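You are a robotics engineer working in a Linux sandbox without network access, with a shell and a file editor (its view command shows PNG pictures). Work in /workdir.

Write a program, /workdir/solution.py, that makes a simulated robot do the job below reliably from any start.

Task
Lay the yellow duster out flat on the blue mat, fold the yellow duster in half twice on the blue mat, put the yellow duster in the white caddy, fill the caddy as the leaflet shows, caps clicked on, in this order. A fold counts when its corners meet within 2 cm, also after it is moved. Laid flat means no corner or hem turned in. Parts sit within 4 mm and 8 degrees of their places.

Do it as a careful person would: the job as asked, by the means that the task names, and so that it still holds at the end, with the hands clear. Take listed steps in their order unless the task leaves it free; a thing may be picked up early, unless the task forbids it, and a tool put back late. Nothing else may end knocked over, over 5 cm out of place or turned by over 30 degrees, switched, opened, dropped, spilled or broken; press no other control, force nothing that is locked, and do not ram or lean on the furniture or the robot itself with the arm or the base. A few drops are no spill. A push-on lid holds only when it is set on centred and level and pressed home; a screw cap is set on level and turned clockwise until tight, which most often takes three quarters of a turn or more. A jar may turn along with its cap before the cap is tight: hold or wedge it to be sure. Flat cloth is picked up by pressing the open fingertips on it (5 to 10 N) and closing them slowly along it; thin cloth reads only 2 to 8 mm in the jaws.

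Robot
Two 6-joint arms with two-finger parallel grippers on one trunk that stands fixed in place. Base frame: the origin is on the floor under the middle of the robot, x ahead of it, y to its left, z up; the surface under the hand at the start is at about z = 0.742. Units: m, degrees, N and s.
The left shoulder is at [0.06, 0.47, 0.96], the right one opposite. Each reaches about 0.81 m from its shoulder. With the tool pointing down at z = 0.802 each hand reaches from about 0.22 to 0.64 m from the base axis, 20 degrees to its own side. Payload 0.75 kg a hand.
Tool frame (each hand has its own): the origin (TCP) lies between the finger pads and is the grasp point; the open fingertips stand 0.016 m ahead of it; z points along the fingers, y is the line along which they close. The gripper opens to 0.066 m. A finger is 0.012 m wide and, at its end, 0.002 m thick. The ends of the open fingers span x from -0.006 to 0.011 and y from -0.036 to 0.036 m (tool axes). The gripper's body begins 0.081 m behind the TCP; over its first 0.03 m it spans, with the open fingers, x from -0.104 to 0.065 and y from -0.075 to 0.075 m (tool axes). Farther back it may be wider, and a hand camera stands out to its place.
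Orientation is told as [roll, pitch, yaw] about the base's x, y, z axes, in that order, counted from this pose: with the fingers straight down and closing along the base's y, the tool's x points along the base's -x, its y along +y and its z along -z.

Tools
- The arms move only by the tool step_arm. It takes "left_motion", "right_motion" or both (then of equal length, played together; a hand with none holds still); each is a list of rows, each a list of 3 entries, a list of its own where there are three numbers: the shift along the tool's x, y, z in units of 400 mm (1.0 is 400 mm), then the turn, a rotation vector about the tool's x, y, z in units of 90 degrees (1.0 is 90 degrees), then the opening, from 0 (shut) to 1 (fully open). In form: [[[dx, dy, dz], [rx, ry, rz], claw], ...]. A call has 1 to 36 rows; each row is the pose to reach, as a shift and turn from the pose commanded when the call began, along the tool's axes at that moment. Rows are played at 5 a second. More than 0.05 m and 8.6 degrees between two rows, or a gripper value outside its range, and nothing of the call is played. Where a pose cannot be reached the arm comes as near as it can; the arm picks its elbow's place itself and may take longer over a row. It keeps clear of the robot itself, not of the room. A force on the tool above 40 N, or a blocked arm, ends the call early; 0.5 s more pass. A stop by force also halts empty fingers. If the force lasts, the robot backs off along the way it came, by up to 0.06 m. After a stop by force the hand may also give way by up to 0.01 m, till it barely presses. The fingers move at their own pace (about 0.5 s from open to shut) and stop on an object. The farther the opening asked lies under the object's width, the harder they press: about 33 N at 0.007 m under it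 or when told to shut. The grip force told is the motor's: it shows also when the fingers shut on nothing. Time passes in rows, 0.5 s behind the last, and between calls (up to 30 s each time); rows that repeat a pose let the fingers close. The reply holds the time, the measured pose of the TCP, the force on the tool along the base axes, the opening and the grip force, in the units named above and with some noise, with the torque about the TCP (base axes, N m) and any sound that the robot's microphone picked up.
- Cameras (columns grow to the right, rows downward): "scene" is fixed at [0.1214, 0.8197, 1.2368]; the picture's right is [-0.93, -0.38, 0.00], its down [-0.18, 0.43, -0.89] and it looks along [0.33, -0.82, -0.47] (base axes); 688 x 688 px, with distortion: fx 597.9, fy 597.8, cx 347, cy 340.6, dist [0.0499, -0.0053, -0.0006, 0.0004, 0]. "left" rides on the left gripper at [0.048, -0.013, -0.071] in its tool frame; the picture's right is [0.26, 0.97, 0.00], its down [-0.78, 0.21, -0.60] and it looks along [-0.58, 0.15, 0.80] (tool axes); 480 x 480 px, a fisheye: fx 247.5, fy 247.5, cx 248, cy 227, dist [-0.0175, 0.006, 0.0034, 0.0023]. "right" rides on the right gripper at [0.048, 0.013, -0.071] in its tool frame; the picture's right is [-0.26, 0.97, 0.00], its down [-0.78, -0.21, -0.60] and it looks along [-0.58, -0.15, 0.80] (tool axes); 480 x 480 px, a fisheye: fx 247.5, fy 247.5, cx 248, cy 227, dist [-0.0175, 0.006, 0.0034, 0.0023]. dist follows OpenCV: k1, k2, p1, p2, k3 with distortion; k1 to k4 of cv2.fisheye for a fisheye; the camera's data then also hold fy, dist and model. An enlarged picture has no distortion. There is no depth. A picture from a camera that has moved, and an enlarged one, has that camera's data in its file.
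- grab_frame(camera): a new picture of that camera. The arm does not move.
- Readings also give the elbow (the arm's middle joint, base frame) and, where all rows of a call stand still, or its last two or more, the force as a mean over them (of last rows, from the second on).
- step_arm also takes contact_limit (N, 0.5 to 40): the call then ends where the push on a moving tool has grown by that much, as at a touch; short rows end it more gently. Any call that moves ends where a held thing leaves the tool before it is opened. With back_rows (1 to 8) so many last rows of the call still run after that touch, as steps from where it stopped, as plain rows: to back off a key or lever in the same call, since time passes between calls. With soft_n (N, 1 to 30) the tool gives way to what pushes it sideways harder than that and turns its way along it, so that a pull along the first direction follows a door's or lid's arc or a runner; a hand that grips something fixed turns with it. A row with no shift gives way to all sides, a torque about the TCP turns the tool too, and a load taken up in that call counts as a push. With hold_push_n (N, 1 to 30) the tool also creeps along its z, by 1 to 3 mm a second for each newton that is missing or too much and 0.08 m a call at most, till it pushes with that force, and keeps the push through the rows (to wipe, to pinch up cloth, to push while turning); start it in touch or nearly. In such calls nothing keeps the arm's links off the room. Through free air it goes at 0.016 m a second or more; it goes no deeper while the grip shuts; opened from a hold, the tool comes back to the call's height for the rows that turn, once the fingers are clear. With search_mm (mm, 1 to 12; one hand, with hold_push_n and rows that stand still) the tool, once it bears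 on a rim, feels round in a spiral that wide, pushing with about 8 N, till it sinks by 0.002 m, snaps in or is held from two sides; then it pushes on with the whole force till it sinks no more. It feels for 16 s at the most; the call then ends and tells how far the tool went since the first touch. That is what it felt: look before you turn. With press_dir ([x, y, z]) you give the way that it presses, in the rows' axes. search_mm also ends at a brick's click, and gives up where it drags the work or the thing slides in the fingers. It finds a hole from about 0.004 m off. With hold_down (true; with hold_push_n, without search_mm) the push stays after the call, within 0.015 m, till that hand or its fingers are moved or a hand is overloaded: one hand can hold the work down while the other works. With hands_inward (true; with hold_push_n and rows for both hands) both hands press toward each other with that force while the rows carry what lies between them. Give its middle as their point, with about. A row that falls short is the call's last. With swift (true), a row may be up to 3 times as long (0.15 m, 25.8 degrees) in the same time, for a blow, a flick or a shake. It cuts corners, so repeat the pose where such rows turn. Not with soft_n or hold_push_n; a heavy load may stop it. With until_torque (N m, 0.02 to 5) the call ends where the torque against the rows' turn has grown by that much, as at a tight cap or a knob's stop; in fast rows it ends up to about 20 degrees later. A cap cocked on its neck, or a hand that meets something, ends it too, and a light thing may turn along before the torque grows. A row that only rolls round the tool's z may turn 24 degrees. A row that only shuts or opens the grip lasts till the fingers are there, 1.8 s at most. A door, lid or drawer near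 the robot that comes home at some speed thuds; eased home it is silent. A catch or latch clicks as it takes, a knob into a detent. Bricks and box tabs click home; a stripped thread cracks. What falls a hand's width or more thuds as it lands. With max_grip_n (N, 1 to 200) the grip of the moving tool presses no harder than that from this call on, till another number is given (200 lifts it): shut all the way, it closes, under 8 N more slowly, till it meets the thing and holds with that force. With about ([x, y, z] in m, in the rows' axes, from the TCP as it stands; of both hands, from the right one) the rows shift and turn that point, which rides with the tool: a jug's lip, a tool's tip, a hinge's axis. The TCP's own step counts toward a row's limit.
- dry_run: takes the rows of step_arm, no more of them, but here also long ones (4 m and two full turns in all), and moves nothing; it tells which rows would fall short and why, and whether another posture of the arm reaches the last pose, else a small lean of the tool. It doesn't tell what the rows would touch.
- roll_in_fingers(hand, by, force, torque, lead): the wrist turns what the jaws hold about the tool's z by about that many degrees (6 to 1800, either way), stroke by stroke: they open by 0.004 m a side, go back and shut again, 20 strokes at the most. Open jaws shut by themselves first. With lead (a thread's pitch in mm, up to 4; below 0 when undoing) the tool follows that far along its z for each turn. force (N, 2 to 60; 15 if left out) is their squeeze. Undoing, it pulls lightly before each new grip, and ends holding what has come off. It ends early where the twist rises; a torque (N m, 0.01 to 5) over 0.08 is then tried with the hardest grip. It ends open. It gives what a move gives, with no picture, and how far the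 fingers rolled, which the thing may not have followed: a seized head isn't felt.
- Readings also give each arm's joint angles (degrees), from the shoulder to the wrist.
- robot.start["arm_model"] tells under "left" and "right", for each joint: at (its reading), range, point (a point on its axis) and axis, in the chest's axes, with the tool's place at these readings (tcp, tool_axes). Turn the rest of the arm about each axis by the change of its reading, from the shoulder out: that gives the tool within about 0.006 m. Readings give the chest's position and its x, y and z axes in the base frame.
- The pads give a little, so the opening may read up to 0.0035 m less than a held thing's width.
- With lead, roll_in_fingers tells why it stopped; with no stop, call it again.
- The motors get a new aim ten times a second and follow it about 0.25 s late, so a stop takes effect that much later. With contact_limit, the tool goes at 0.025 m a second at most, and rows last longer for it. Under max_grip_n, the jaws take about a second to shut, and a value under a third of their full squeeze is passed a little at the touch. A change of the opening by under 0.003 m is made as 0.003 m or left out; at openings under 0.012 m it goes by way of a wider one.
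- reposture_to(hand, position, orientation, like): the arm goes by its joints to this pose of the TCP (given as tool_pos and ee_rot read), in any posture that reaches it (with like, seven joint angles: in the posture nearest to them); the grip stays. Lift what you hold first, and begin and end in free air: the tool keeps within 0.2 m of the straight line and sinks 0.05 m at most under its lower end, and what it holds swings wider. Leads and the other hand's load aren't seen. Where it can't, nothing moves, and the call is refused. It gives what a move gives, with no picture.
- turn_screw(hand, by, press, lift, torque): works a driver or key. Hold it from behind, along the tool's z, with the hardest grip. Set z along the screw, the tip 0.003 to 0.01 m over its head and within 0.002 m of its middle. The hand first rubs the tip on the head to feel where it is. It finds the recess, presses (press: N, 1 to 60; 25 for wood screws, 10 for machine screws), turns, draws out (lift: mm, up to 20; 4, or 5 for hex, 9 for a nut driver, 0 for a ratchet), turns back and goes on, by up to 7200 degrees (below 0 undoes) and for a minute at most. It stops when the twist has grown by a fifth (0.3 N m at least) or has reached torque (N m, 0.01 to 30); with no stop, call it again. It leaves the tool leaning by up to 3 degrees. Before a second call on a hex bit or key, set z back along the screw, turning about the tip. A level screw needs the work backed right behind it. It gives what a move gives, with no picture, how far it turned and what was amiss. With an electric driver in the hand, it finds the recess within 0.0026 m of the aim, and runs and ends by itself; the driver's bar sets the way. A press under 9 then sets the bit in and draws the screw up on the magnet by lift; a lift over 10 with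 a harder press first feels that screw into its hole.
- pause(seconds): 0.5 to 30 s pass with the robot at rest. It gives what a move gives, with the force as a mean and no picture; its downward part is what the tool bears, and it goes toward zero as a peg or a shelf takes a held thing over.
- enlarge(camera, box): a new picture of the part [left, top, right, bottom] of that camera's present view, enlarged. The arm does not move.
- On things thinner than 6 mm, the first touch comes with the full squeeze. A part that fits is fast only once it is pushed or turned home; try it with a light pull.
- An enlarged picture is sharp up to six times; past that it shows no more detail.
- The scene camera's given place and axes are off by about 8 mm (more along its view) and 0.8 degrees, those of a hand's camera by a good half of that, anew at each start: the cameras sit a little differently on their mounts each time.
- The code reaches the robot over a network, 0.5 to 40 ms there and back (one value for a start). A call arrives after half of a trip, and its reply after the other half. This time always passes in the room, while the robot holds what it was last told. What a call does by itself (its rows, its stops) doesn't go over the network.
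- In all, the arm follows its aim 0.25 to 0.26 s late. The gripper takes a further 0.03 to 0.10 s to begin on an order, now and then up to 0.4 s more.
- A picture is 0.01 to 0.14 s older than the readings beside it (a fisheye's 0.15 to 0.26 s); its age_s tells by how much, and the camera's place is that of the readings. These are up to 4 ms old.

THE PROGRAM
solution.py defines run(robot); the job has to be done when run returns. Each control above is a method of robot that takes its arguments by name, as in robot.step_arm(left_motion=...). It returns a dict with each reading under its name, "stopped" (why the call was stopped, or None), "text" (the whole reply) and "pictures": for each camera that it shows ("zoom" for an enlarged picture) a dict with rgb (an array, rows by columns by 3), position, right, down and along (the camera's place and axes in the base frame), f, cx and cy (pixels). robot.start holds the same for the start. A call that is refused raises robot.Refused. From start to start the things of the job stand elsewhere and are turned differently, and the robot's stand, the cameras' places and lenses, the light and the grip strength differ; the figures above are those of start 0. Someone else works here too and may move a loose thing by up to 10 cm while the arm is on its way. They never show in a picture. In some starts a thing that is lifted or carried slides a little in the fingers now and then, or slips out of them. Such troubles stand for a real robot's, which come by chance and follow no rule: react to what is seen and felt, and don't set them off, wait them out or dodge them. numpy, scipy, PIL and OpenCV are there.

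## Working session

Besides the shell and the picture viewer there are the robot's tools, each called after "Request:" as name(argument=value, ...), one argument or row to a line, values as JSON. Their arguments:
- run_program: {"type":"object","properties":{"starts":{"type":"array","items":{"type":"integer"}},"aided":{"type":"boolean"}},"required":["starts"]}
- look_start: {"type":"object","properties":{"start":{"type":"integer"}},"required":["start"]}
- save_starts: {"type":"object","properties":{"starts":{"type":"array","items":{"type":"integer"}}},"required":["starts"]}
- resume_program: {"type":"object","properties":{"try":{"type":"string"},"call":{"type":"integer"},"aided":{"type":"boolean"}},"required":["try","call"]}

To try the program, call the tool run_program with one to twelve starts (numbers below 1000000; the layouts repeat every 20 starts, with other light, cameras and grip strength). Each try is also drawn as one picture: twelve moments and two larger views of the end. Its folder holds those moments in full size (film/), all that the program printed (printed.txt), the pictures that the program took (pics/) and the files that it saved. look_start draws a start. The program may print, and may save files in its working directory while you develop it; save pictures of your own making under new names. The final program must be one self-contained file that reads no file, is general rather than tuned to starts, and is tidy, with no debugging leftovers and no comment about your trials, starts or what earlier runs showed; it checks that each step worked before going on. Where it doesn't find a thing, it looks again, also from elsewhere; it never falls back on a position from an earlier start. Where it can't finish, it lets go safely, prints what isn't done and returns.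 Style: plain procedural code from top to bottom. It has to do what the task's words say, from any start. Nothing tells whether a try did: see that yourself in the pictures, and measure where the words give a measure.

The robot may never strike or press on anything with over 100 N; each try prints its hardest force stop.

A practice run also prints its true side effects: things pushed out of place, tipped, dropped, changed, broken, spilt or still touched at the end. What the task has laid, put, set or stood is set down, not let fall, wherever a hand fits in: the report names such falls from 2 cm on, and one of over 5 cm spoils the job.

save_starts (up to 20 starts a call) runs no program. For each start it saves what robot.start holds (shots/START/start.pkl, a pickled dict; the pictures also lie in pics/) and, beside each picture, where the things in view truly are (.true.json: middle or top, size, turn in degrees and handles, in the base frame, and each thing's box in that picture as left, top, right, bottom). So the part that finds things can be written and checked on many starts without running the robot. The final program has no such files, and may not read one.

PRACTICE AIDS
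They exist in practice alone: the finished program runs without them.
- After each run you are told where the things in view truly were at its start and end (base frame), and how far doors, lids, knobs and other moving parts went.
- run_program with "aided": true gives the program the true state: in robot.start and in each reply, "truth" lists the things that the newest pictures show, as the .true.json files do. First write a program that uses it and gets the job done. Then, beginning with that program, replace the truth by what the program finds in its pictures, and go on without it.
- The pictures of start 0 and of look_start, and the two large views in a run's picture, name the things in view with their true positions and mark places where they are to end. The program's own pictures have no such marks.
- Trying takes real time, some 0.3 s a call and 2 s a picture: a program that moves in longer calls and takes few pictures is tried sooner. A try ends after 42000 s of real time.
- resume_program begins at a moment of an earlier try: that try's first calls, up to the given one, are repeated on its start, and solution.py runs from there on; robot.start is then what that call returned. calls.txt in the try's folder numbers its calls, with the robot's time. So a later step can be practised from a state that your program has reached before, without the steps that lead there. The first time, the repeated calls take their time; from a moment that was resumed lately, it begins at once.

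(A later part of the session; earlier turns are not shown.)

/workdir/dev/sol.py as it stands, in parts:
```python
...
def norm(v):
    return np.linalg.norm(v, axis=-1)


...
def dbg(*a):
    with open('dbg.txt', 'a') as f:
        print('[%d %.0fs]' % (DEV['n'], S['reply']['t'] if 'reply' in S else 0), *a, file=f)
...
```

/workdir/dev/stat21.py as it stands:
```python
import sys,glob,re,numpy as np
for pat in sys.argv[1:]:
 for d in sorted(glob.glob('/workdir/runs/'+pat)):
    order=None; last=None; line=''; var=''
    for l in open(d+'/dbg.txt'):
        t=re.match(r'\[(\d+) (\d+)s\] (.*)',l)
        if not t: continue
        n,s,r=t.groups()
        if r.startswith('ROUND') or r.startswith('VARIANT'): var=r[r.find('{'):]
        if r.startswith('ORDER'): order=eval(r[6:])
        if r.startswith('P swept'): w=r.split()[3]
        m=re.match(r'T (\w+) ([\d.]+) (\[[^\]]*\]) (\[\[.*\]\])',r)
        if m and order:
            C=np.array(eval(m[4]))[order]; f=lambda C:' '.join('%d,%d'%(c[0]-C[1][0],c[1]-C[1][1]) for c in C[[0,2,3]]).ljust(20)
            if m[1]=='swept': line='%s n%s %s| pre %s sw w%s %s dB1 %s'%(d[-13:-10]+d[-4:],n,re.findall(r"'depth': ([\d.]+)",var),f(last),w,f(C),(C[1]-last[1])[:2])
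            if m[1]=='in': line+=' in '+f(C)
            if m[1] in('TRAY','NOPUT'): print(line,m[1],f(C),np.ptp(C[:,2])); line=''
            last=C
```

```bash
cd /workdir; cat dev/stat19.py; python3 dev/stat19.py '04[45]_*' | cut -c1-260; python3 dev/stat21.py '04[2345]_*' | cut -c1-220
```

```text
import sys,glob,re,numpy as np
for d in sorted(glob.glob('/workdir/runs/'+sys.argv[1])):
    order=None; line=d.split('start')[-1]
    for l in open(d+'/dbg.txt'):
        t=re.match(r'\[(\d+) (\d+)s\] (.*)',l)
        if not t: continue
        n,s,r=t.groups()
        if r.startswith('ROUND'):
            v=eval(r[r.index('{'):]); line+='\n   r%s %s '%(r.split()[1],','.join('%g'%(x*1000 if abs(x)<.2 else x) if not isinstance(x,str) else x for x in v.values()))
        if r.startswith('ORDER'): order=eval(r[6:])
        if r.startswith("SIZE"): line+=re.search(r"(\[.*?\])",r)[1].replace(' ','')+' '
        if r.startswith('hem'): line+='b'+r.split()[-1]+' '
        if r.startswith('nip') and re.search(r'b\d+ (w\S+ )*$',line): line+='w'+'/'.join('%g'%round(float(x)*1000,1) for x in re.findall(r"\('\w', \d+, -?\d+, ([\d.]+)",r))+' '
        if r.startswith('VERDICT'): line+='-> '+r[8:]+'@'+s
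        if r.startswith('wall'): line+='  '+r
        m=re.match(r'T (\w+) ([\d.]+) (\[[^\]]*\]) (\[\[.*\]\])',r)
        if m and m[1] in('FLAT','FOLD1','ALIGNED','FOLD2','EVEN2','TRAY','NOPUT','END') and order:
            C=np.array(eval(m[4]))
            if m[1]=='FLAT': line+='F@%s %s '%(s,m[2]); continue
            C=C[order]; f=lambda v:'%d,%d'%(v[0],v[1])
            if m[1] in('FOLD1','ALIGNED'): line+='| %s %s %s '%(m[1][0],f(C[0]-C[1]),f(C[3]-C[2]))
            elif m[1]=='END': line+=' END=%d'%max(np.linalg.norm(a-b) for a in C for b in C)
            else: line+='| %s %s %s %s z%d =%d '%(m[1][0]+m[1][-1],f(C[0]-C[1]),f(C[2]-C[1]),f(C[3]-C[1]),np.ptp(C[:,2]),max(np.linalg.norm(a-b) for a in C for b in C))
    print(line)
5281
   r0 0.5 F@546 0.96 | F 29,-1 27,-2 [182,321] | A 1,-3 0,-5 [167,323] b3 b9 w9.7/2.2 | F2 -112,45 -38,86 -106,61 z28 =124 [199,178] -> False@636 END=437  wall 5932
5303
   r0 3.5 F@361 0.98 | F 30,-2 29,2 [182,319] | A 1,-3 4,-6 [165,320] b11 b5 w2.5/9.1 | F2 0,-4 1,3 13,9 z9 =20 [167,164] | E2 0,-4 1,3 13,9 z9 =20 [168,164] | TY -2,-4 2,4 15,9 z12 =23 [165,161] -> False@492
   r1 0.5 F@658 0.98 | F 30,14 66,7 [191,327] | A 3,-3 -1,-8 [165,324] b1 b6 w2.7/8.7 | F2 -1,-20 3,-1 14,0 z14 =28 [170,166] | E2 -1,-20 3,-1 14,0 z14 =28 [176,165] -> False@747 END=288  wall 5714
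5338
   r0 0.5 F@259 0.95 | F 38,4 24,5 [181,321] | A 2,1 4,-3 [163,321] b8 w8.6/3.8 | F2 15,-9 -12,12 -4,12 z21 =34 [166,169] | E2 15,-9 -12,12 -4,12 z21 =34 [170,165] -> False@343
   r1 3.5 F@532 0.97 | F 27,13 57,13 [189,326] | A 1,-5 5,-6 [165,320] b10 b6 w9/2.8 | F2 8,0 22,4 34,6 z14 =35 [173,164] -> False@630 END=423  wall 5798
5342
   r0 3.5 F@282 0.98 | F 29,3 26,-1 [181,319] | A -2,-1 0,-7 [163,323] b8 w9.9/3.3 | F2 9,-7 4,8 8,6 z9 =16 [170,165] | E2 9,-7 4,8 8,6 z9 =16 [172,166] -> False@357
   r1 0.5 F@571 0.98 | F 24,-2 27,3 [178,321] | A -1,-4 1,-6 [165,322] b7 w9.9/3.6 | F2 4,-6 -1,1 5,4 z7 =11 [163,165] | E2 4,-6 -1,1 5,4 z7 =11 [165,166] | TY 3,-7 -1,1 8,1 z7 =11 [161,162] -> True@672 END=11  wall 6009
5368
   r0 0.5 F@185 1.0 | F 55,-4 29,-6 [179,324] | A 2,-5 -5,-7 [161,322] b4 b7 w2.6/8.4 | F2 2,-10 0,5 5,4 z10 =17 [162,167] | E2 2,-10 0,5 5,4 z10 =17 [164,166] | TY -1,-10 0,2 0,-10 z12 =15 [163,172] -> True@319 END=15  wall 3279
5380
   r0 3.5 F@246 0.97 | F 29,-3 28,-3 [181,322] | A 0,-4 -2,-5 [163,321] b4 b14 b7 w2.2/9.2 | F2 -99,18 -12,47 -106,18 z19 =107 [202,182] -> False@331
   r1 0.5 F@584 0.98 | F 54,15 59,9 [186,328] | A 5,-6 -7,-9 [162,330] b1 b7 w3/9.2 | F2 5,-5 0,5 -11,-9 z9 =18 [171,173] -> False@684 END=328  wall 5974
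5404
   r0 0.5 F@208 0.99 | F 27,10 63,10 [192,327] | A -11,7 4,-1 [164,323] b2 b6 w2.6/8.2 | F2 -4,-10 -3,4 5,0 z22 =25 [163,164] | E2 -4,-10 -3,4 5,0 z22 =25 [167,163] | TY -4,-14 -4,2 5,-15 z25 =29 [163,170] -> False@343
   r1 3.5 F@567 0.94 | F 48,-3 61,-2 [197,317] | A 48,-3 61,-2 -> False@609 END=368  wall 5702
5426
   r0 3.5 F@353 0.98 | F 27,1 31,2 [180,320] | A 1,-4 1,-6 [164,322] b7 w0/9 w2.9 | F2 -9,-18 -4,4 -9,-9 z5 =22 [165,175] -> False@439
   r1 0.5 F@630 0.96 | F 35,11 47,13 [182,329] | A 4,-4 1,-7 [162,327] b7 w3.4/8 | F2 6,-5 -3,4 3,4 z18 =20 [169,165] | E2 6,-5 -3,4 3,4 z18 =20 [172,163] -> False@722 END=416  wall 5126
5452
   r0 0.5 F@215 0.99 | F 31,0 26,-1 [181,321] | A 0,-4 0,-8 [162,324] b3 b7 w7.5/2.9 | F2 55,-3 -2,8 -1,-3 z8 =58 [175,162] -> False@297
   r1 3.5 F@499 0.99 | F 20,-9 31,-2 [182,320] | A 8,-11 3,-7 [166,322] b14 b6 w10.3/2.6 | F2 18,3 -14,-1 -7,-7 z5 =32 [171,166] | E2 18,3 -14,-1 -7,-7 z5 =32 [173,167] -> False@578 END=442  wall 5906
5474
   r0 3.5 F@188 0.98 | F 53,-5 25,-10 [178,321] | A 9,-4 4,-5 [162,321] b10 b6 w3.5/9.5 | F2 2,-8 3,7 8,6 z11 =18 [164,163] | E2 2,-8 3,7 8,6 z11 =18 [167,163] | TY 1,-7 4,4 11,2 z11 =17 [162,166] -> True@320 END=17  wall 3444
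5497
   r0 0.5 F@214 0.98 | F 26,2 46,5 [181,323] | A 1,2 1,-5 [162,324] b9 w4.7/8.6 | F2 3,-7 2,5 6,8 z10 =18 [168,163] | E2 3,-7 2,5 6,8 z10 =18 [172,163] -> False@308
   r1 3.5 F@693 1.0 | F 29,2 29,2 [179,321] | A 4,-3 4,-3 [163,323] b8 w4.3/8.3 | F2 2,29 26,-9 67,-5 z21 =76 [178,152] -> False@781 END=76  wall 5440
5509
   r0 3.5 F@184 0.97 | F 33,4 30,4 [178,321] | A -1,1 2,-6 [164,323] b3 b7 w3.9/11.8 | F2 13,-9 1,4 7,0 z11 =17 [164,167] | E2 13,-9 1,4 7,0 z11 =17 [167,167] | TY 13,-14 -2,0 -1,-17 z14 =22 [164,174] -> False@301
   r1 0.5 F@478 0.99 | F 27,4 29,3 [180,322] | A 3,-4 -4,-7 [162,325] b4 b8 w2.8/0 w2.5 | F2 21,-2 19,2 32,2 z18 =36 [176,162] -> False@573 END=439  wall 5988
5520
   r0 1,1 F@178 0.98 | F 30,-1 29,-2 [180,321] | A 5,-4 2,-5 [161,320] b8 w2.3/9 | F2 10,1 -2,12 14,14 z9 =21 [163,160] | E2 11,1 -17,7 -9,11 z4 =28 [175,163] -> False@290
   r1 2.5,1 F@447 0.98 | F 32,5 25,2 [177,322] | A 5,-7 3,-7 [161,327] b9 w2.3/9 | F2 7,-1 -3,0 18,11 z9 =23 [168,161] | E2 9,1 -18,0 -9,11 z7 =27 [176,164] -> False@550
   r2 1,1 F@747 0.97 | F 46,-2 30,0 [177,324] | A 5,-4 2,-5 [162,325] b7 w0/8.2 w0 | F2 16,0 -1,313 4,308 z3 =313 [165,312] b10 w0/8 w2.3 | F2 20,8 4,0 5,-12 z10 =26 [165,164] | E2 19,8 7,20 3,12 z5 =21 [167,163] | NT 20,9 6,13 -1,-5 z5 =25 [162,161] | TY 18,8
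5521
   r0 1,1 F@195 0.98 | F 29,1 27,-2 [181,322] | A 4,-16 -10,-19 [164,324] b0 b4 b6 w8.8/0 w0 | F2 13,-10 13,313 11,294 z6 =323 [166,318] b16 b5 b7 w9.5/0 w0 | F2 14,-12 15,313 9,291 z5 =325 -> False@348
   r1 2.5,1 F@476 0.97 | F 29,2 41,-2 [182,319] | A 4,-5 2,-6 [165,323] b5 b7 w7.7/3.4 | F2 2,-8 10,5 17,5 z14 =24 [172,164] | E2 3,-8 4,4 5,4 z12 =17 [171,163] | TY 2,-8 4,2 10,3 z13 =18 [167,169] -> True@615 END=436  wall 7215
5522
   r0 1,1 F@197 0.98 | F 59,-15 27,-13 [191,327] | A 5,-7 -3,-6 [163,325] b4 b7 w8.6/2.7 | F2 18,-2 2,13 4,8 z9 =21 [165,166] | E2 18,-2 2,13 4,8 z8 =21 [169,167] | NT 18,-2 3,10 3,-4 z9 =19 [169,167] | TY 19,-5 1,7 -15,-29 z17 =44 [181,171] -> False@353
   r1 2.5,1 F@462 1.0 | F 28,11 40,11 [181,326] | A 3,-5 4,-6 [163,324] b4 b10 w8.6/2.3 | F2 10,-1 -16,4 -1,8 z8 =27 [177,161] -> False@555
   r2 1,1 F@703 0.98 | F 29,10 46,5 [180,322] | A 5,-6 -3,-10 [162,323] b6 w8.2/3.1 | F2 9,-7 -10,14 -16,3 z2 =28 [169,168] | E2 9,-7 -11,14 -15,8 z2 =29 [169,169] | NT 9,-7 -11,14 -15,8 z2 =29 [172,168] | TY 0,-11 -9,13 -20,-11 z4 =26 [175,177] -> False@864 E
5523
   r0 1,1 F@211 1.0 | F 30,-3 28,0 [181,324] | A 4,-6 -3,-5 [163,327] b3 b6 w2.8/8.4 | F2 14,7 -10,9 -17,-10 z8 =36 [177,166] -> False@307
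   r1 2.5,1 F@550 0.99 | F 54,-5 31,-6 [181,323] | A 0,-6 -2,-6 [163,327] b3 b7 w2.8/8.6 | F2 2,0 -12,7 -8,-2 z12 =15 [173,164] | E2 2,0 -13,7 -10,5 z8 =16 [174,162] -> False@660 END=437  wall 7327
5524
   r0 1,1 F@570 1.0 | F 31,19 67,12 [192,332] | A 31,19 67,12 -> False@612
   r1 2.5,1 F@749 0.98 | F 30,3 28,2 [181,321] | A 5,-5 -1,-8 [163,324] b7 w0/1.9 w1.9 | F2 21,2 21,4 39,-1 z12 =39 [170,163] | E2 21,2 21,4 39,-1 z12 =39 -> False@845 END=39  wall 6975
5526
   r0 1,1 F@185 0.97 | F 40,1 30,1 [179,322] | A 3,-5 1,-9 [162,327] b3 b7 w0/7.4 w2.9 | F2 4,-12 -38,-30 -34,-38 z10 =51 [194,172] -> False@289 END=445  wall 6824
5528
   r0 1,1 F@374 0.99 | F 28,0 23,10 [180,320] | A 4,-8 4,-3 [161,325] b2 b10 b6 w7.6/8.9 | F2 21,4 35,31 22,23 z16 =48 [181,180] -> False@488 END=446  wall 7856
5529
   r0 1,1 F@155 0.99 | F 33,-4 31,-4 [176,322] | A 8,-8 0,-11 [162,325] b6 w0/8.8 w1.6 | F2 13,17 -3,15 -7,5 z7 =24 [168,161] | E2 13,17 -4,15 -6,11 z8 =21 [170,161] | TY 12,11 -3,13 -6,7 z7 =19 [166,159] -> True@323
   r1 2.5,1 F@465 0.98 | F 26,0 29,-1 [180,322] | A 7,-5 4,-6 [164,326] b10 w2.3/7.9 | F2 33,16 -12,6 3,-7 z5 =46 [184,167] -> False@537
   r2 1,1 F@724 1.0 | F 32,0 28,0 [180,324] | A 4,-6 1,-6 [162,327] b5 b8 w3.2/8.6 | F2 32,10 4,3 6,-10 z5 =33 [164,163] | E2 33,10 -1,14 3,5 z3 =34 [165,164] | NT 33,10 0,13 0,-8 z3 =37 [165,162] | TY 21,6 0,6 2,-25 z4 =36 [165,173] -> True@898 END=36  wall 7
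5532
   r0 1,1 F@234 1.0 | F 28,17 62,18 [190,331] | A 28,17 62,18 -> False@263
   r1 2.5,1 F@324 1.0 | F 33,3 31,-4 [179,323] | A -2,-3 -4,-7 [165,322] b0 b5 b7 w8.5/2.6 | F2 12,-2 0,0 14,3 z17 =20 [165,160] | E2 13,-1 -11,0 -8,3 z16 =26 [167,163] | TY 10,-1 -8,0 -1,-1 z17 =20 [166,168] -> True@489
   r2 1,1 F@818 1.0 | F 28,2 28,0 [180,321] | A 3,-6 -6,-9 [162,324] b4 b8 w7.8/2.2 | F2 12,1 2,2 4,0 z14 =16 [163,158] | E2 13,1 3,2 4,0 z10 =13 [166,158] | NT 13,1 3,2 2,-5 z10 =16 [165,161] | TY 10,-5 1,5 1,-2 z11 =14 [163,160] -> True@961 END=14  wall 7354
5537
   r0 1,1 F@186 0.98 | F 25,2 29,1 [181,324] | A 4,-7 1,-7 [163,325] b7 w2.4/8 | F2 13,-1 11,2 4,-16 z4 =19 [159,165] | E2 12,-3 9,8 2,-3 z4 =13 [159,166] | NT 11,-3 9,7 1,-6 z4 =15 [158,165] | NT 11,-4 8,8 1,-6 z4 =15 [159,167] | NT 11,-4 8,7 1,-7 z4 =15 [159
   r1 2.5,1 F@517 1.0 | F 62,-16 27,-18 [190,331] | A 7,-6 -2,-7 [162,328] b7 w2.4/8.8 | F2 50,23 -1,0 -5,-28 z8 =75 [178,174] -> False@614
   r2 1,1 F@836 0.98 | F 25,3 28,2 [180,322] | A 5,-6 -1,-6 [164,328] b8 w2.4/7 | F2 14,1 -11,0 -5,-4 z3 =25 [171,164] | E2 14,1 -11,0 -5,-3 z3 =25 [174,163] -> False@929 END=25  wall 7529
5538
   r0 1,1 F@208 0.97 | F 29,5 27,5 [182,321] | A 4,-6 1,-6 [163,323] b5 b7 w4.6/1.9 | F2 -151,67 -33,78 -144,69 z9 =165 -> False@297
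   r1 2.5,1 F@720 0.98 | F 50,16 45,10 [182,327] | A 22,-5 -23,-19 [166,334] b0 b0 b0 b4 w7.1/0 w2.4 | F2 65,-17 -3,5 -26,-31 z13 =92 [185,161] -> False@861 END=92  wall 6481
5550
   r0 2.5,1 F@299 0.99 | F 15,-17 26,-1 [178,320] | A -10,-10 2,-9 [162,324] b17 b8 w0.4/8.6 w10.5 | F2 -68,-15 6,33 -81,-32 z13 =109 -> False@388 END=444  wall 7889
0424800 n221 ['0.018']| pre 5,-7 4,6 5,6         sw w0.0046 5,-7 2,2 4,1         dB1 [0 0] in 1,-9 3,0 4,0         TRAY 1,-9 3,0 4,0         10
0424842 n205 ['0.021']| pre 5,-4 -3,-2 1,3       sw w0.0042 5,-3 -2,-3 2,-2      dB1 [ 0 -2] in 5,-4 -1,0 7,4        TRAY 5,-4 -1,0 7,4        7
0424863 n229 ['0.018']| pre 22,0 -6,0 11,6       sw w0.005 20,1 -6,-1 8,-1      dB1 [ 1 -1] in 18,-1 -5,1 8,0       TRAY 18,-1 -5,2 8,0       14
0424926 n195 ['0.018']| pre 21,-2 -10,5 -4,7     sw w0.0048 20,-1 -11,0 -4,-2    dB1 [ 0 -1] in 19,1 -10,0 3,2       TRAY 19,1 -10,-1 3,1      7
0424968 n195 ['0.021']| pre 9,2 1,8 -2,3         sw w0.0041 9,2 2,6 -2,0         dB1 [0 0] in 6,-3 1,4 1,3         TRAY 6,-3 2,4 0,2         9
0424989 n217 ['0.018']| pre 5,-3 20,9 1,-5       sw w0.002 5,-3 20,9 3,-9       dB1 [0 0] in 3,-4 21,0 -13,-37    TRAY 3,-4 21,0 -13,-37    19
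0425010 n231 ['0.024']| pre 6,-5 1,6 6,11        sw w0.0049 6,-5 1,1 5,4         dB1 [0 0] in 5,-5 2,0 5,4         TRAY 5,-5 2,0 5,3         5
0425031 n248 ['0.021']| pre 38,14 20,10 13,-3    sw w0.002 38,13 20,10 11,-12   dB1 [0 0] in 34,10 17,12 9,-21    TRAY 34,9 17,11 9,-22     10
0435073 n191 ['0.024']| pre 9,0 11,8 11,8        sw w0.0046 8,0 9,5 8,2          dB1 [1 0] in 5,-5 8,2 8,2         TRAY 5,-5 8,2 7,1         10
0435094 n176 ['0.021']| pre 6,-6 -9,4 -6,1       sw w0.0044 6,-6 -8,-2 -5,-5     dB1 [ 0 -1] in 4,-6 -7,-1 -3,-1     TRAY 4,-6 -7,0 -4,-2      14
0435115 n284 ['0.018']| pre 15,3 -38,-4 -26,0    sw w0.004 16,2 -38,-8 -27,-8   dB1 [-3 -1] in 35,-5 -30,-9 -3,-6   TRAY 35,-5 -30,-9 -3,-6   8
0435179 n219 ['0.018']| pre 8,5 0,8 6,12         sw w0.004 8,5 -1,5 3,7         dB1 [ 0 -3] in 4,1 -6,3 0,6         TRAY 5,1 -5,3 0,5         5
0435182 n190 ['0.024']| pre 2,-6 16,13 1,-5      sw w0.0021 2,-6 17,13 2,-6      dB1 [0 0] in 1,-6 15,15 4,-1      TRAY 1,-7 15,14 4,-2      7
0435232 n243 ['0.018']| pre 1,-11 5,6 6,5        sw w0.0043 1,-11 4,2 5,-2       dB1 [0 0] in 0,-9 3,2 6,2         TRAY 0,-9 3,2 6,2         14
0435241 n231 ['0.024']| pre 2,-6 28,36 7,15      sw w0.0021 2,-5 33,36 13,12     dB1 [ 0 -1] in 2,-2 35,38 16,12     TRAY 2,-2 35,38 16,13     4
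0445303 n316 []| pre 0,-4 1,3 13,9        sw w0.0046 0,-4 2,2 13,4        dB1 [ 0 -2] in -2,-4 3,4 15,9       TRAY -2,-4 2,4 15,9       12
0445342 n394 []| pre 4,-6 -1,1 5,4        sw w0.0021 4,-6 0,-1 6,-3       dB1 [0 0] in 3,-6 -1,1 8,1        TRAY 3,-7 -1,1 8,1        7
0445368 n196 []| pre 2,-10 0,5 5,4        sw w0.002 2,-9 0,2 3,-3        dB1 [ 0 -1] in -1,-10 0,2 -1,-11    TRAY -1,-10 0,2 0,-10     12
0445404 n215 []| pre -4,-10 -3,4 5,0      sw w0.002 -4,-11 -3,4 4,-4     dB1 [0 1] in -4,-14 -4,2 5,-15    TRAY -4,-14 -4,2 5,-15    25
0445474 n200 []| pre 2,-8 3,7 8,6         sw w0.0042 2,-7 3,3 8,-1        dB1 [ 0 -1] in 1,-6 4,5 11,3        TRAY 1,-7 4,4 11,2        11
0445509 n189 []| pre 13,-9 1,4 7,0        sw w0.0022 12,-13 -1,1 2,-9     dB1 [1 4] in 13,-14 -1,0 0,-18    TRAY 13,-14 -2,0 -1,-17   14
0455520 n663 []| pre 19,8 7,20 3,12       sw w0.0027 20,9 6,13 -1,-5      dB1 [-1 -1] NOPUT 20,9 6,13 -1,-5      5
0455520 n675 []| pre 20,9 6,13 -1,-5      sw w0.0107 19,7 5,11 -2,-5      dB1 [1 2] in 18,8 4,8 -4,-11      TRAY 18,8 4,8 -4,-10      5
0455521 n427 []| pre 3,-8 4,4 5,4         sw w0.0041 3,-6 4,2 6,-1        dB1 [ 0 -2] in 2,-8 4,2 10,3        TRAY 2,-8 4,2 10,3        13
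0455522 n226 []| pre 18,-2 2,13 4,8       sw w0.0023 18,-2 3,10 3,-5      dB1 [0 0] NOPUT 18,-2 3,10 3,-4      9
0455522 n237 []| pre 18,-2 3,10 3,-4      sw w0.0023 18,-4 2,9 -8,-13     dB1 [0 1] in 19,-5 1,7 -15,-29    TRAY 19,-5 1,7 -15,-29    17
0455522 n564 []| pre 9,-7 -11,14 -15,8    sw w0.0 9,-7 -11,14 -15,8    dB1 [0 0] NOPUT 9,-7 -11,14 -15,8    2
0455522 n580 []| pre 9,-7 -11,14 -15,8    sw w0.002 10,-9 -11,12 -16,-1  dB1 [-1  2] in 1,-11 -9,13 -20,-11  TRAY 0,-11 -9,13 -20,-11  4
0455529 n224 []| pre 13,17 -4,15 -6,11    sw w0.004 13,17 -5,13 -9,2     dB1 [0 0] in 12,11 -3,13 -6,7     TRAY 12,11 -3,13 -6,7     7
0455529 n595 []| pre 33,10 -1,14 3,5      sw w0.0 33,10 0,13 0,-8      dB1 [0 0] NOPUT 33,10 0,13 0,-8      3
0455529 n606 []| pre 33,10 0,13 0,-8      sw w0.0025 33,10 -1,12 0,-15    dB1 [0 1] in 21,7 0,7 2,-25       TRAY 21,6 0,6 2,-25       4
0455532 n326 []| pre 13,-1 -11,0 -8,3     sw w0.0052 12,0 -10,-3 -5,-4    dB1 [ 1 -1] in 10,-2 -8,0 -1,-1     TRAY 10,-1 -8,0 -1,-1     17
0455532 n618 []| pre 13,1 3,2 4,0         sw w0.0019 13,1 3,2 3,-5        dB1 [0 0] NOPUT 13,1 3,2 2,-5        10
0455532 n629 []| pre 13,1 3,2 2,-5        sw w0.0026 12,0 3,4 1,-4        dB1 [1 1] in 10,-5 1,5 1,-2       TRAY 10,-5 1,5 1,-2       11
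0455537 n213 []| pre 12,-3 9,8 2,-3       sw w0.0018 11,-3 9,8 1,-6       dB1 [1 0] NOPUT 11,-3 9,7 1,-6       4
0455537 n224 []| pre 11,-3 9,7 1,-6       sw w0.0 11,-4 8,8 1,-6       dB1 [0 1] NOPUT 11,-4 8,8 1,-6       4
0455537 n239 []| pre 11,-4 8,8 1,-6       sw w0.0 11,-4 8,7 1,-7       dB1 [0 0] NOPUT 11,-4 8,7 1,-7       4
```

```bash
cd /workdir; cat src/g_clothsee.py
```

```text
# ---------------------------------------------------------------- seeing the duster

SIDE_LENGTH = 0.313
CELL = 0.0015
PLAN = np.stack([*np.meshgrid(np.arange(0.15, 0.87, CELL), np.arange(-0.6, 0.68, CELL), indexing="ij")], -1)


def cloth_mask(view):
    h, s, v = hsv(view)
    sure = tidy((h > 40) & (h < 62) & (s > 0.5) & (v > 25), 2)
    return tidy((h > 38) & (h < 90) & (s > 0.25) & grow(sure, 8))


def bare_mask(view):
    """Where the mat, the table or the caddy is seen."""
    h, s, v = hsv(view)
    return ((h > 150) & (h < 250) & (s > 0.15) & (v > 50) & ((h > 196) | (s < 0.4))) | ((s < 0.3) & (v > 100))


def footprint(views, heights):
    """The cells of the plan over which, at one of the heights, some camera sees the duster and none sees past it."""
    masks = [(cloth_mask(view), bare_mask(view)) for view in views]
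    found = np.zeros(PLAN.shape[:2], bool)
    for z in heights:
        points = np.dstack([PLAN, np.full(PLAN.shape[:2], MAT_Z + z)])
        seen, past = np.zeros_like(found), np.zeros_like(found)
        for view, (cloth, bare) in zip(views, masks):
            pixels = project(view, points)
            seen |= sample(cloth.astype(np.float32), pixels) > 0.5
            past |= sample((bare & ~cloth).astype(np.float32), pixels) > 0.5
        found |= seen & ~past
    labels, count = ndimage.label(tidy(found, 2))
    sizes = np.bincount(labels.ravel())[1:]
    return ndimage.binary_fill_holes(labels == 1 + sizes.argmax()) if count and sizes.max() * CELL ** 2 > 0.004 else None


def outline_of(cells, spacing=0.002):
    """Evenly spaced points round a footprint, anticlockwise."""
    contour = max(cv2.findContours(cells.astype(np.uint8), cv2.RETR_EXTERNAL, cv2.CHAIN_APPROX_NONE)[0], key=len)[:, 0]
    points = ndimage.gaussian_filter1d(PLAN[contour[:, 1], contour[:, 0]], 1.0, axis=0, mode="wrap")
    if cv2.contourArea(points.astype(np.float32), True) < 0:
        points = points[::-1]
    points = np.vstack([points, points[:1]])
    along = np.r_[0, np.cumsum(norm(np.diff(points, axis=0)))]
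    marks = np.arange(0, along[-1], spacing)
    return np.c_[np.interp(marks, along, points[:, 0]), np.interp(marks, along, points[:, 1])]


def cross(a, b):
    return a[..., 0] * b[..., 1] - a[..., 1] * b[..., 0]


def inner_angles(outline, span):
    ahead, behind = np.roll(outline, -span, 0) - outline, np.roll(outline, span, 0) - outline
    return np.degrees(np.arctan2(cross(ahead, behind), (ahead * behind).sum(1))) % 360


def outline_tips(outline):
    """The outline's convex vertices: place, inward direction, angle and index."""
    angles = inner_angles(outline, 10)
    found = []
    for i in np.flatnonzero((angles < 150) & (angles == ndimage.minimum_filter1d(angles, 21, mode="wrap"))):
        ahead = np.roll(outline, -i, 0)
        behind = np.roll(ahead[::-1], 1, 0)
        a, b = unit(ahead[13] - ahead[3]), unit(behind[13] - behind[3])
        found.append(dict(at=outline[i], inward=unit(unit(ahead[18] - ahead[0]) + unit(behind[18] - behind[0])), index=i,
                          angle=np.degrees(np.arctan2(cross(a, b), a @ b))))
    return found


def bulge(outline, a, b):
    """How far the outline strays from the straight line between two of its points, the shorter way round."""
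    i, j = sorted(norm(outline - point).argmin() for point in (a, b))
    between = outline[i:j + 1] if j - i < len(outline) / 2 else np.vstack([outline[j:], outline[:i + 1]])
    return np.abs(cross(between - a, unit(b - a))).max()


def edge_at(cloth, near, inward):
    """The point of the outline on the line through a point, on the side that inward points away from."""
    off = cloth["outline"] - near
    return near + inward * (off[np.abs(cross(off, inward)) < 0.012] @ inward).min()


def survey_pose(hand, centre, height=1.13):
    heading = bearing(hand, centre)
    out = min(0.46, norm(centre[:2] - S["shoulder"][hand][:2]) - 0.13)
    return at_height(S["shoulder"][hand][:2] + out * direction(heading), height), facing(heading, 8), JAW


def box_round(centre, half, top=MAT_Z):
    return np.array([[centre[0] + a * half, centre[1] + b * half, z] for a in (-1, 0, 1) for b in (-1, 0, 1) for z in (MAT_Z, top)])


def quad_of(outline):
    """The four corners of a roughly rectangular outline, anticlockwise, and those of the least rectangle round it."""
    box = cv2.boxPoints(cv2.minAreaRect((outline * 1000).astype(np.float32))).astype(float) / 1000
    box = box if cross(box[1] - box[0], box[2] - box[1]) > 0 else box[::-1]
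    outward = unit(box - np.roll(box, 1, 0)) + unit(box - np.roll(box, -1, 0))
    return np.array([sharpened(outline, i) for i in (outline @ outward.T).argmax(0)]), box


def sharpened(outline, index):
    """Where the two sides of a rounded vertex meet."""
    ahead = np.roll(outline, -index, 0)
    behind = np.roll(ahead[::-1], 1, 0)
    (p, a), (q, b) = [(side[5:12].mean(0), unit(side[14:22].mean(0) - side[5:12].mean(0))) for side in (ahead, behind)]
    shift = p + a * cross(q - p, b) / (cross(a, b) + 1e-9) - outline[index]
    return outline[index] + shift * min(1, 0.008 / norm(shift))


def describe_cloth(views, heights=(0.002, 0.012, 0.024)):
    cells = footprint(views, heights)
    if cells is None:
        return None
    outline = outline_of(cells)
    corners, box = quad_of(outline)
    return dict(views=views, outline=outline, tips=outline_tips(outline), centre=PLAN[cells].mean(0),
                share=cells.sum() * (CELL / SIDE_LENGTH) ** 2, corners=corners, box=box)


def survey(centre, half=0.25):
    """Look down on the duster from two places: with both hands, or with one where it lies to a side."""
    if abs(centre[1]) < 0.21:
        travel({hand: survey_pose(hand, centre) for hand in HANDS}, hold=1)
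        return describe_cloth([look(hand, box_round(centre, half)) for hand in HANDS])
    hand, views = "left" if centre[1] > 0 else "right", []
    for shift in ([0.06, 0.05], [0.0, -0.12]):
        R = facing(bearing(hand, centre), 8)
        p = pulled_in(hand, at_height(centre + np.multiply(shift, [1, SIDE[hand]]), 1.02), R)
        travel({hand: (p, R, JAW), OTHER[hand]: rest_pose(OTHER[hand])}, hold=1)
        views.append(look(hand, box_round(centre, 0.7 * half)))
    return describe_cloth(views)


def find_cloth(near, half=0.25):
    """Look for the duster about a place, and then all over the table."""
    for spot in [near] + list(S["mat"][:2] + np.array([[0, 0], [-0.1, 0.34], [-0.05, -0.34], [0.15, 0.3]])):
        cloth = survey(spot, half)
        if cloth is not None and np.abs(cloth["outline"] - spot).max() > 0.96 * half:
            cloth = survey(cloth["centre"], 0.28)
        if cloth is not None:
            return cloth
        half = 0.3
    raise GiveUp("the duster was not found")


def cloth_light(view):
    """The logarithm of the duster's brightness, far less beside it; where fingers are in the way; and where the duster is."""
    if "light" not in view:
        light, seen = np.log(view["rgb"][..., :2].astype(np.float32).mean(2) + 5), cloth_mask(view)
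        view["light"] = np.dstack([np.where(seen, light, light - 0.6), grow(finger_mask(view), 14), seen]).astype(np.float32)
    return view["light"]


def edges_at(view, at, outward):
    """The edges that are met on the way out through a point, each as a point and a direction. The last is the outline.

    The edge of a layer that lies on another shows as a thin dark line."""
    along = np.array([-outward[1], outward[0], 0])
    out, across, slopes = np.arange(-0.045, 0.06, 0.0005), np.arange(-0.011, 0.0111, 0.001), np.arange(-0.3, 0.31, 0.05)
    outward, drops = at_height(outward, 0), []
    for slope in slopes:
        points = at + (out[:, None] + slope * across)[..., None] * outward + across[:, None] * along
        light, hidden, seen = cv2.split(sample(cloth_light(view), project(view, points), 1))
        light = ndimage.gaussian_filter1d(ndimage.uniform_filter1d(light, 5, axis=1), 1.0, axis=0)
        lines = ndimage.grey_closing(light, size=(13, 1)) - light
        steps = np.roll(light, 2, 0) - np.roll(light, -2, 0) - 0.15
        drops.append(np.median(np.maximum(lines, steps) * (ndimage.maximum_filter(hidden, 7) < 0.5), axis=1)[:-2])
    drop = np.max(drops, axis=0)
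    drop[:6] = 0
    last = np.flatnonzero((seen[:, len(across) // 2] > 0.5) & (hidden[:, len(across) // 2] < 0.5))
    peaks = signal.find_peaks(drop, 0.04, distance=5, prominence=0.025)[0]
    return [((at + out[i] * outward)[:2], unit(along + slopes[np.array(drops)[:, i - 1:i + 2].sum(1).argmax()] * outward)[:2])
            for i in peaks if len(last) and i < last[-1] + 4]


def top_corner(view, near, sides):
    """The corner of the uppermost layer, looked for about a point; sides are the two outward directions there."""
    corner = near[:2] - 0.02 * (sides[0] + sides[1])
    edges = [(corner, sides[1]), (corner, sides[0])]
    for i in (0, 1, 0, 1):
        found = edges_at(view, at_height(corner - 0.014 * sides[1 - i], near[2]), sides[i])
        if not found:
            return None
        edges[i] = found[0]
        (p, a), (q, b) = edges
        corner = p + a * cross(q - p, b) / cross(a, b)
    return corner


def outer_corners(view, near, sides):
    """The corners of the duster's outline about a point that point out between two directions, and the corner of the angle that just holds them."""
    steps = np.arange(-0.06, 0.04, 0.0005)
    plan = near[:2] + steps[:, None, None] * sides[0] + steps[:, None] * sides[1]
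    pixels = project(view, np.dstack([plan, np.full(plan.shape[:2], near[2])]))
    seen, hidden = sample(cloth_mask(view).astype(np.float32), pixels) > 0.5, sample(cloth_light(view), pixels, 1)[..., 1] > 0.5
    contours = cv2.findContours(seen.astype(np.uint8), cv2.RETR_EXTERNAL, cv2.CHAIN_APPROX_NONE)[0]
    if not contours:
        return [], near[:2]
    cells = max(contours, key=len)[:, 0]
    reach = ndimage.gaussian_filter1d(cells.sum(1).astype(float), 1, mode="wrap")
    peaks = signal.find_peaks(np.roll(reach, -reach.argmin()), prominence=4)[0] + reach.argmin()
    close = cells[np.abs(cells - cells[reach.argmax()]).max(1) < 70]
    return ([plan[row, column] for column, row in cells[peaks % len(cells)] if min(row, column) > 10 and not hidden[row, column]],
            plan[close[:, 1].max(), close[:, 0].max()])


def on_mat(points, margin=0.0):
    return (np.abs((points - S["mat"][:2]) @ turn_z(S["mat"][2])[:2, :2]) < MAT_HALF - margin).all()


def ground_at(xy):
    """The height of what a thing lies or stands on there."""
    if "caddy" in S and np.abs((xy[:2] - S["caddy"][:2]) @ turn_z(S["caddy"][2])[:2, :2]).max() < TRAY_HALF:
        return FLOOR_Z
    return MAT_Z if on_mat(xy[:2]) else TABLE_Z
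```

```bash
cd /workdir; python3 - <<'E'
import pickle,glob
log,st=pickle.load(open('runs/044_start5474/log.pkl','rb'))
for e in log[::-1]:
    t=[t for t in e.get('truth') or [] if t['name']=='yellow duster']
    if t: print(e['n'],t[0]); break
E
ls runs/044_start5474 | head -40; cat runs/044_start5474/printed.txt | tail -5; cat dev/stat28.py | head -50
```

```text
451 {'name': 'yellow duster', 'centre': [0.416, -0.428, 0.75], 'corners': [[0.496, -0.495, 0.747], [0.496, -0.35, 0.754], [0.341, -0.352, 0.754], [0.343, -0.506, 0.758]], 'top_z': 0.773, 'own_corners': [[0.338, -0.363, 0.746], [0.337, -0.356, 0.75], [0.341, -0.352, 0.754], [0.348, -0.353, 0.757]], 'lies_open': 0.24}
calls.txt
ck_ALIGNED0.pkl
ck_EVEN20.pkl
ck_FLAT0.pkl
ck_FOLD10.pkl
ck_FOLD20.pkl
ck_TRAY0.pkl
ck_blower.pkl
ck_bottle.pkl
ck_bottlecap.pkl
ck_brush.pkl
ck_duster.pkl
ck_tube.pkl
ck_tubecap.pkl
cloth_0037.pkl
cloth_0050.pkl
cloth_0065.pkl
cloth_0080.pkl
cloth_0096.pkl
cloth_0114.pkl
cloth_0126.pkl
cloth_0162.pkl
cloth_0185.pkl
cloth_0190.pkl
cloth_0194.pkl
cloth_0207.pkl
dbg.txt
film
film.png
log.pkl
pics
printed.txt
snap_0037.png
snap_0050.png
snap_0065.png
snap_0080.png
snap_0096.png
snap_0114.png
snap_0126.png
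snap_0162.png
The folded duster and the kit are in the caddy.
import sys,glob,os,re
sys.path.insert(0,'/workdir/dev')
from sol import *
rows=[]
for pat in sys.argv[1:]:
 for d in sorted(glob.glob('/workdir/runs/'+pat)):
    log,views=load_run(os.path.basename(d)); load_truth(log); txt=open(d+'/dbg.txt').read().split('\n')
    byn={l['n']:l for l in log}; order=None; cur=None
    def tc(n):
        while n>0:
            for t in byn[n].get('truth') or []:
                if t['name']=='yellow duster': return (to_mine(t['own_corners'])[order]-[0,0,MAT_Z])*1000
            n-=1
    for i,l in enumerate(txt):
        t=re.match(r'\[(\d+) (\d+)s\] (.*)',l)
        if not t: continue
        n,s,r=t.groups(); n=int(n)
        if r.startswith('ORDER'): order=eval(r[6:]); cur=None
        m=re.match(r'T (\w+) ([\d.]+) (\[[^\]]*\]) (\[\[.*\]\])',r)
        if m and order and m[1]=='ALIGNED': cur=dict(id=d[-13:-10]+'_'+d[-4:],A=np.array(eval(m[4]))[order],bare=[],nips=0,outer=far_hand(),heel=[],n=n)
        if cur is None: continue
        if r.startswith('hem'):
            v=[np.array([float(x) for x in g.split()]) for g in re.findall(r'\[(.*?)\]',r)]; cur['hem'],cur['crease']=v; cur['bare'].append(int(r.split()[-1]))
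        if r.startswith('heel'): cur['heel'].append(float(r.split()[1]))
        if r.startswith('nip') and cur['bare']:
            cur['nips']+=1
            k=n
            while 'max_grip_n' in byn[k]['kw']: k-=1
            if cur['nips']==1: cur['pre']=tc(k)
            cur['post']=tc(n)
            for key,j in (('at',k),('shut',n)):
                take_readings(byn[j]); cur[key]={('C' if h==far_hand() else 'N'):(pose(h)[0]+pose(h)[1]@TIP)*1000 for h in HANDS}
                cur[key+'R']={('C' if h==far_hand() else 'N'):pose(h)[1] for h in HANDS}
            cur['w']={('C' if h==far_hand() else 'N'):width(h)*1000 for h in HANDS}
        if m and m[1] in('lifted','hang','down'): cur[m[1]]=np.array(eval(m[4]))[order]
        if m and m[1]=='FOLD2':
            cur['F']=np.array(eval(m[4]))[order]
            if cur['nips'] and np.ptp(cur['F'][:,1])<200: rows.append(cur)
            cur=None
pickle.dump(rows,open('/workdir/dev/f2.pkl','wb'))
f=lambda v:'%3d,%3d'%(v[0],v[1])
for c in sorted(rows,key=lambda c:c['F'][0,0]-c['F'][1,0]):
    print(c['id'],c['outer'][0],'T1-B1:',*[f(c[k][0]-c[k][1]) if k in c else '   -   ' for k in('A','pre','post','lifted','F')],'| T2-B2:',*[f(c[k][3]-c[k][2]) if k in c else '   -   ' for k in('A','pre','post','lifted','F')],'| B2-B1',f(c['F'][2]-c['F'][1]),'bare',c['bare'],'w %.1f %.1f'%(c['w']['N'],c['w']['C']),'n',c['nips'])
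```

```bash
cd /workdir; cat dev/sh.sh; for r in 047 048 049 050 051 052 053 054 055 056 057 058 059 060; do d=$(ls -d runs/${r}_*); echo "$r $(grep VARIANT $d/dbg.txt | cut -d' ' -f4-)"; python3 - "$d" <<'E'
import sys,re,numpy as np
o=[2,3,0,1]; s=''
for l in open(sys.argv[1]+'/dbg.txt'):
    m=re.match(r'\[(\d+) (\d+)s\] T (\w+) ([\d.]+) (\[[^\]]*\]) (\[\[.*\]\])',l)
    if m and m[3] in('lifted','FOLD2'):
        C=np.array(eval(m[6]))[o]; f=lambda v:'%d,%d,%d'%tuple(v)
        s+=' | %s %s %s %s =%d'%(m[3],f(C[0]-C[1]),f(C[2]-C[1]),f(C[3]-C[1]),max(np.linalg.norm(a-b) for a in C for b in C)) if m[3]=='FOLD2' else ' | lifted %s %s'%(f(C[0]-C[1]),f(C[3]-C[2]))
    if ' nip ' in l: s+=' w'+'/'.join('%g'%round(float(x)*1000,1) for x in re.findall(r"\('\w', \d+, -?\d+, ([\d.]+)",l))
    if ' heel ' in l: s+=' h'+l.split()[3]
    if ' hem ' in l: s+=' b'+l.split()[-1]
    if 'SIZE' in l: s+=' '+l.split('SIZE')[1].strip()
print('    ',s)
E
done
```

```text
for r in "$@"; do cut -c1-200 runs/${r}_start*/dbg.txt | grep -v 'CHECKP\|ORDER\|ALIGNED\|P hang\|P down' | sed 's/ [0-9.]* \[[0-9, ]*\] \[\[/ [[/'; done
047 dict()
      b7 h2.2 w0/9.5 w9.8 w9.8/8.4 | lifted 0,17,6 -8,-30,0 | FOLD2 -105,27,0 13,76,15 -106,19,5 =132
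048 dict()
      b7 h1.5 h4.5 w2.4 w2.4/10.9 | lifted 5,0,6 10,-5,1 | FOLD2 15,2,-1 3,3,4 20,8,5 =22 [165, 162] 0.269
049 dict(order="C", wish=0.011)
      b7 w7.7 b6 h12.0 w2.4/7.7 | lifted -9,23,5 -3,-20,1 | FOLD2 -90,-7,0 -3,25,0 -63,11,0 =92
050 dict(deeper=0.010)
      b7 h2.0 h4.7 w2.4 w3.2 w3.2/10.5 | lifted -10,20,5 9,-4,1 | FOLD2 -9,-27,0 -3,7,2 -10,-21,6 =34 [164, 176] 0.281
051 dict(deeper=0.013,reopen=0.03,up=0.006)
      b7 h2.2 h2.7 h5.2 w2.4 w8 w3.8/9.8 | lifted 1,9,6 -3,-24,-1 | FOLD2 -7,-18,-1 8,1,4 -2,-26,4 =28 [167, 169] 0.274
052 dict(deeper=0.018,reopen=0.036,up=0.009)
      b7 h3.2 h2.0 h5.7 w2.4 w3.8 w3.8/0 w11.9 | lifted 6,3,6 -3,-22,1 | FOLD2 -4,-12,-3 10,2,1 2,-17,3 =20 [168, 170] 0.273
053 dict(steep=16)
      b7 h1.2 h4.2 w2.1 w2.1/10.5 | lifted 5,-1,5 14,1,-1 | FOLD2 15,3,0 -1,-1,5 19,8,5 =21 [163, 162] 0.263
054 dict(order='P',bias=0.004)
      b7 h2.2 h4.0 w2.4 w2.4/9.5 | lifted 6,1,6 17,5,1 | FOLD2 13,2,-1 -6,6,3 12,9,5 =19 [165, 162] 0.269
055 dict(order='S',bias=0.003)
      b7 h3.2 w2.4/9.5 w2.4/9.5 | lifted 4,0,6 9,-7,1 | FOLD2 11,5,-2 -4,3,3 -8,-10,5 =25 [166, 164] 0.271
056 dict(lean=45, wish=0.004)
      b6 h-8.2 h1.7 h4.0 w2.8 w2.8/9.5 | lifted 15,-10,5 0,-14,2 | FOLD2 7,-9,-3 13,1,4 4,-10,4 =14 [169, 171] 0.272
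057 dict(bias=0.009)
      b7 h4.2 w2.4 w2.4/10.5 | lifted 7,0,7 12,-2,0 | FOLD2 6,-2,-4 9,5,1 11,3,3 =11 [173, 164] 0.277
058 dict(wish=0.0075)
      b7 h8.0 w2.4 w2.4/10.1 | lifted 14,-8,6 13,0,0 | FOLD2 15,-1,-2 17,5,4 31,11,4 =33 [179, 164] 0.28
059 dict(deeper=0.014,reopen=0.026,up=0.014)
      b6 h2.7 h5.2 w2.4 w3.2 w3.2/10.5 | lifted 9,0,5 1,-21,1 | FOLD2 4,-1,-4 -6,1,3 -16,-22,0 =29 [173, 166] 0.273
060 dict(c_open=0.028)
      b7 h1.0 h6.0 w2.4 w2.4/0 w9.8 | lifted 7,0,6 10,2,-1 | FOLD2 6,-4,-2 1,3,3 11,9,4 =15 [164, 164] 0.267
```

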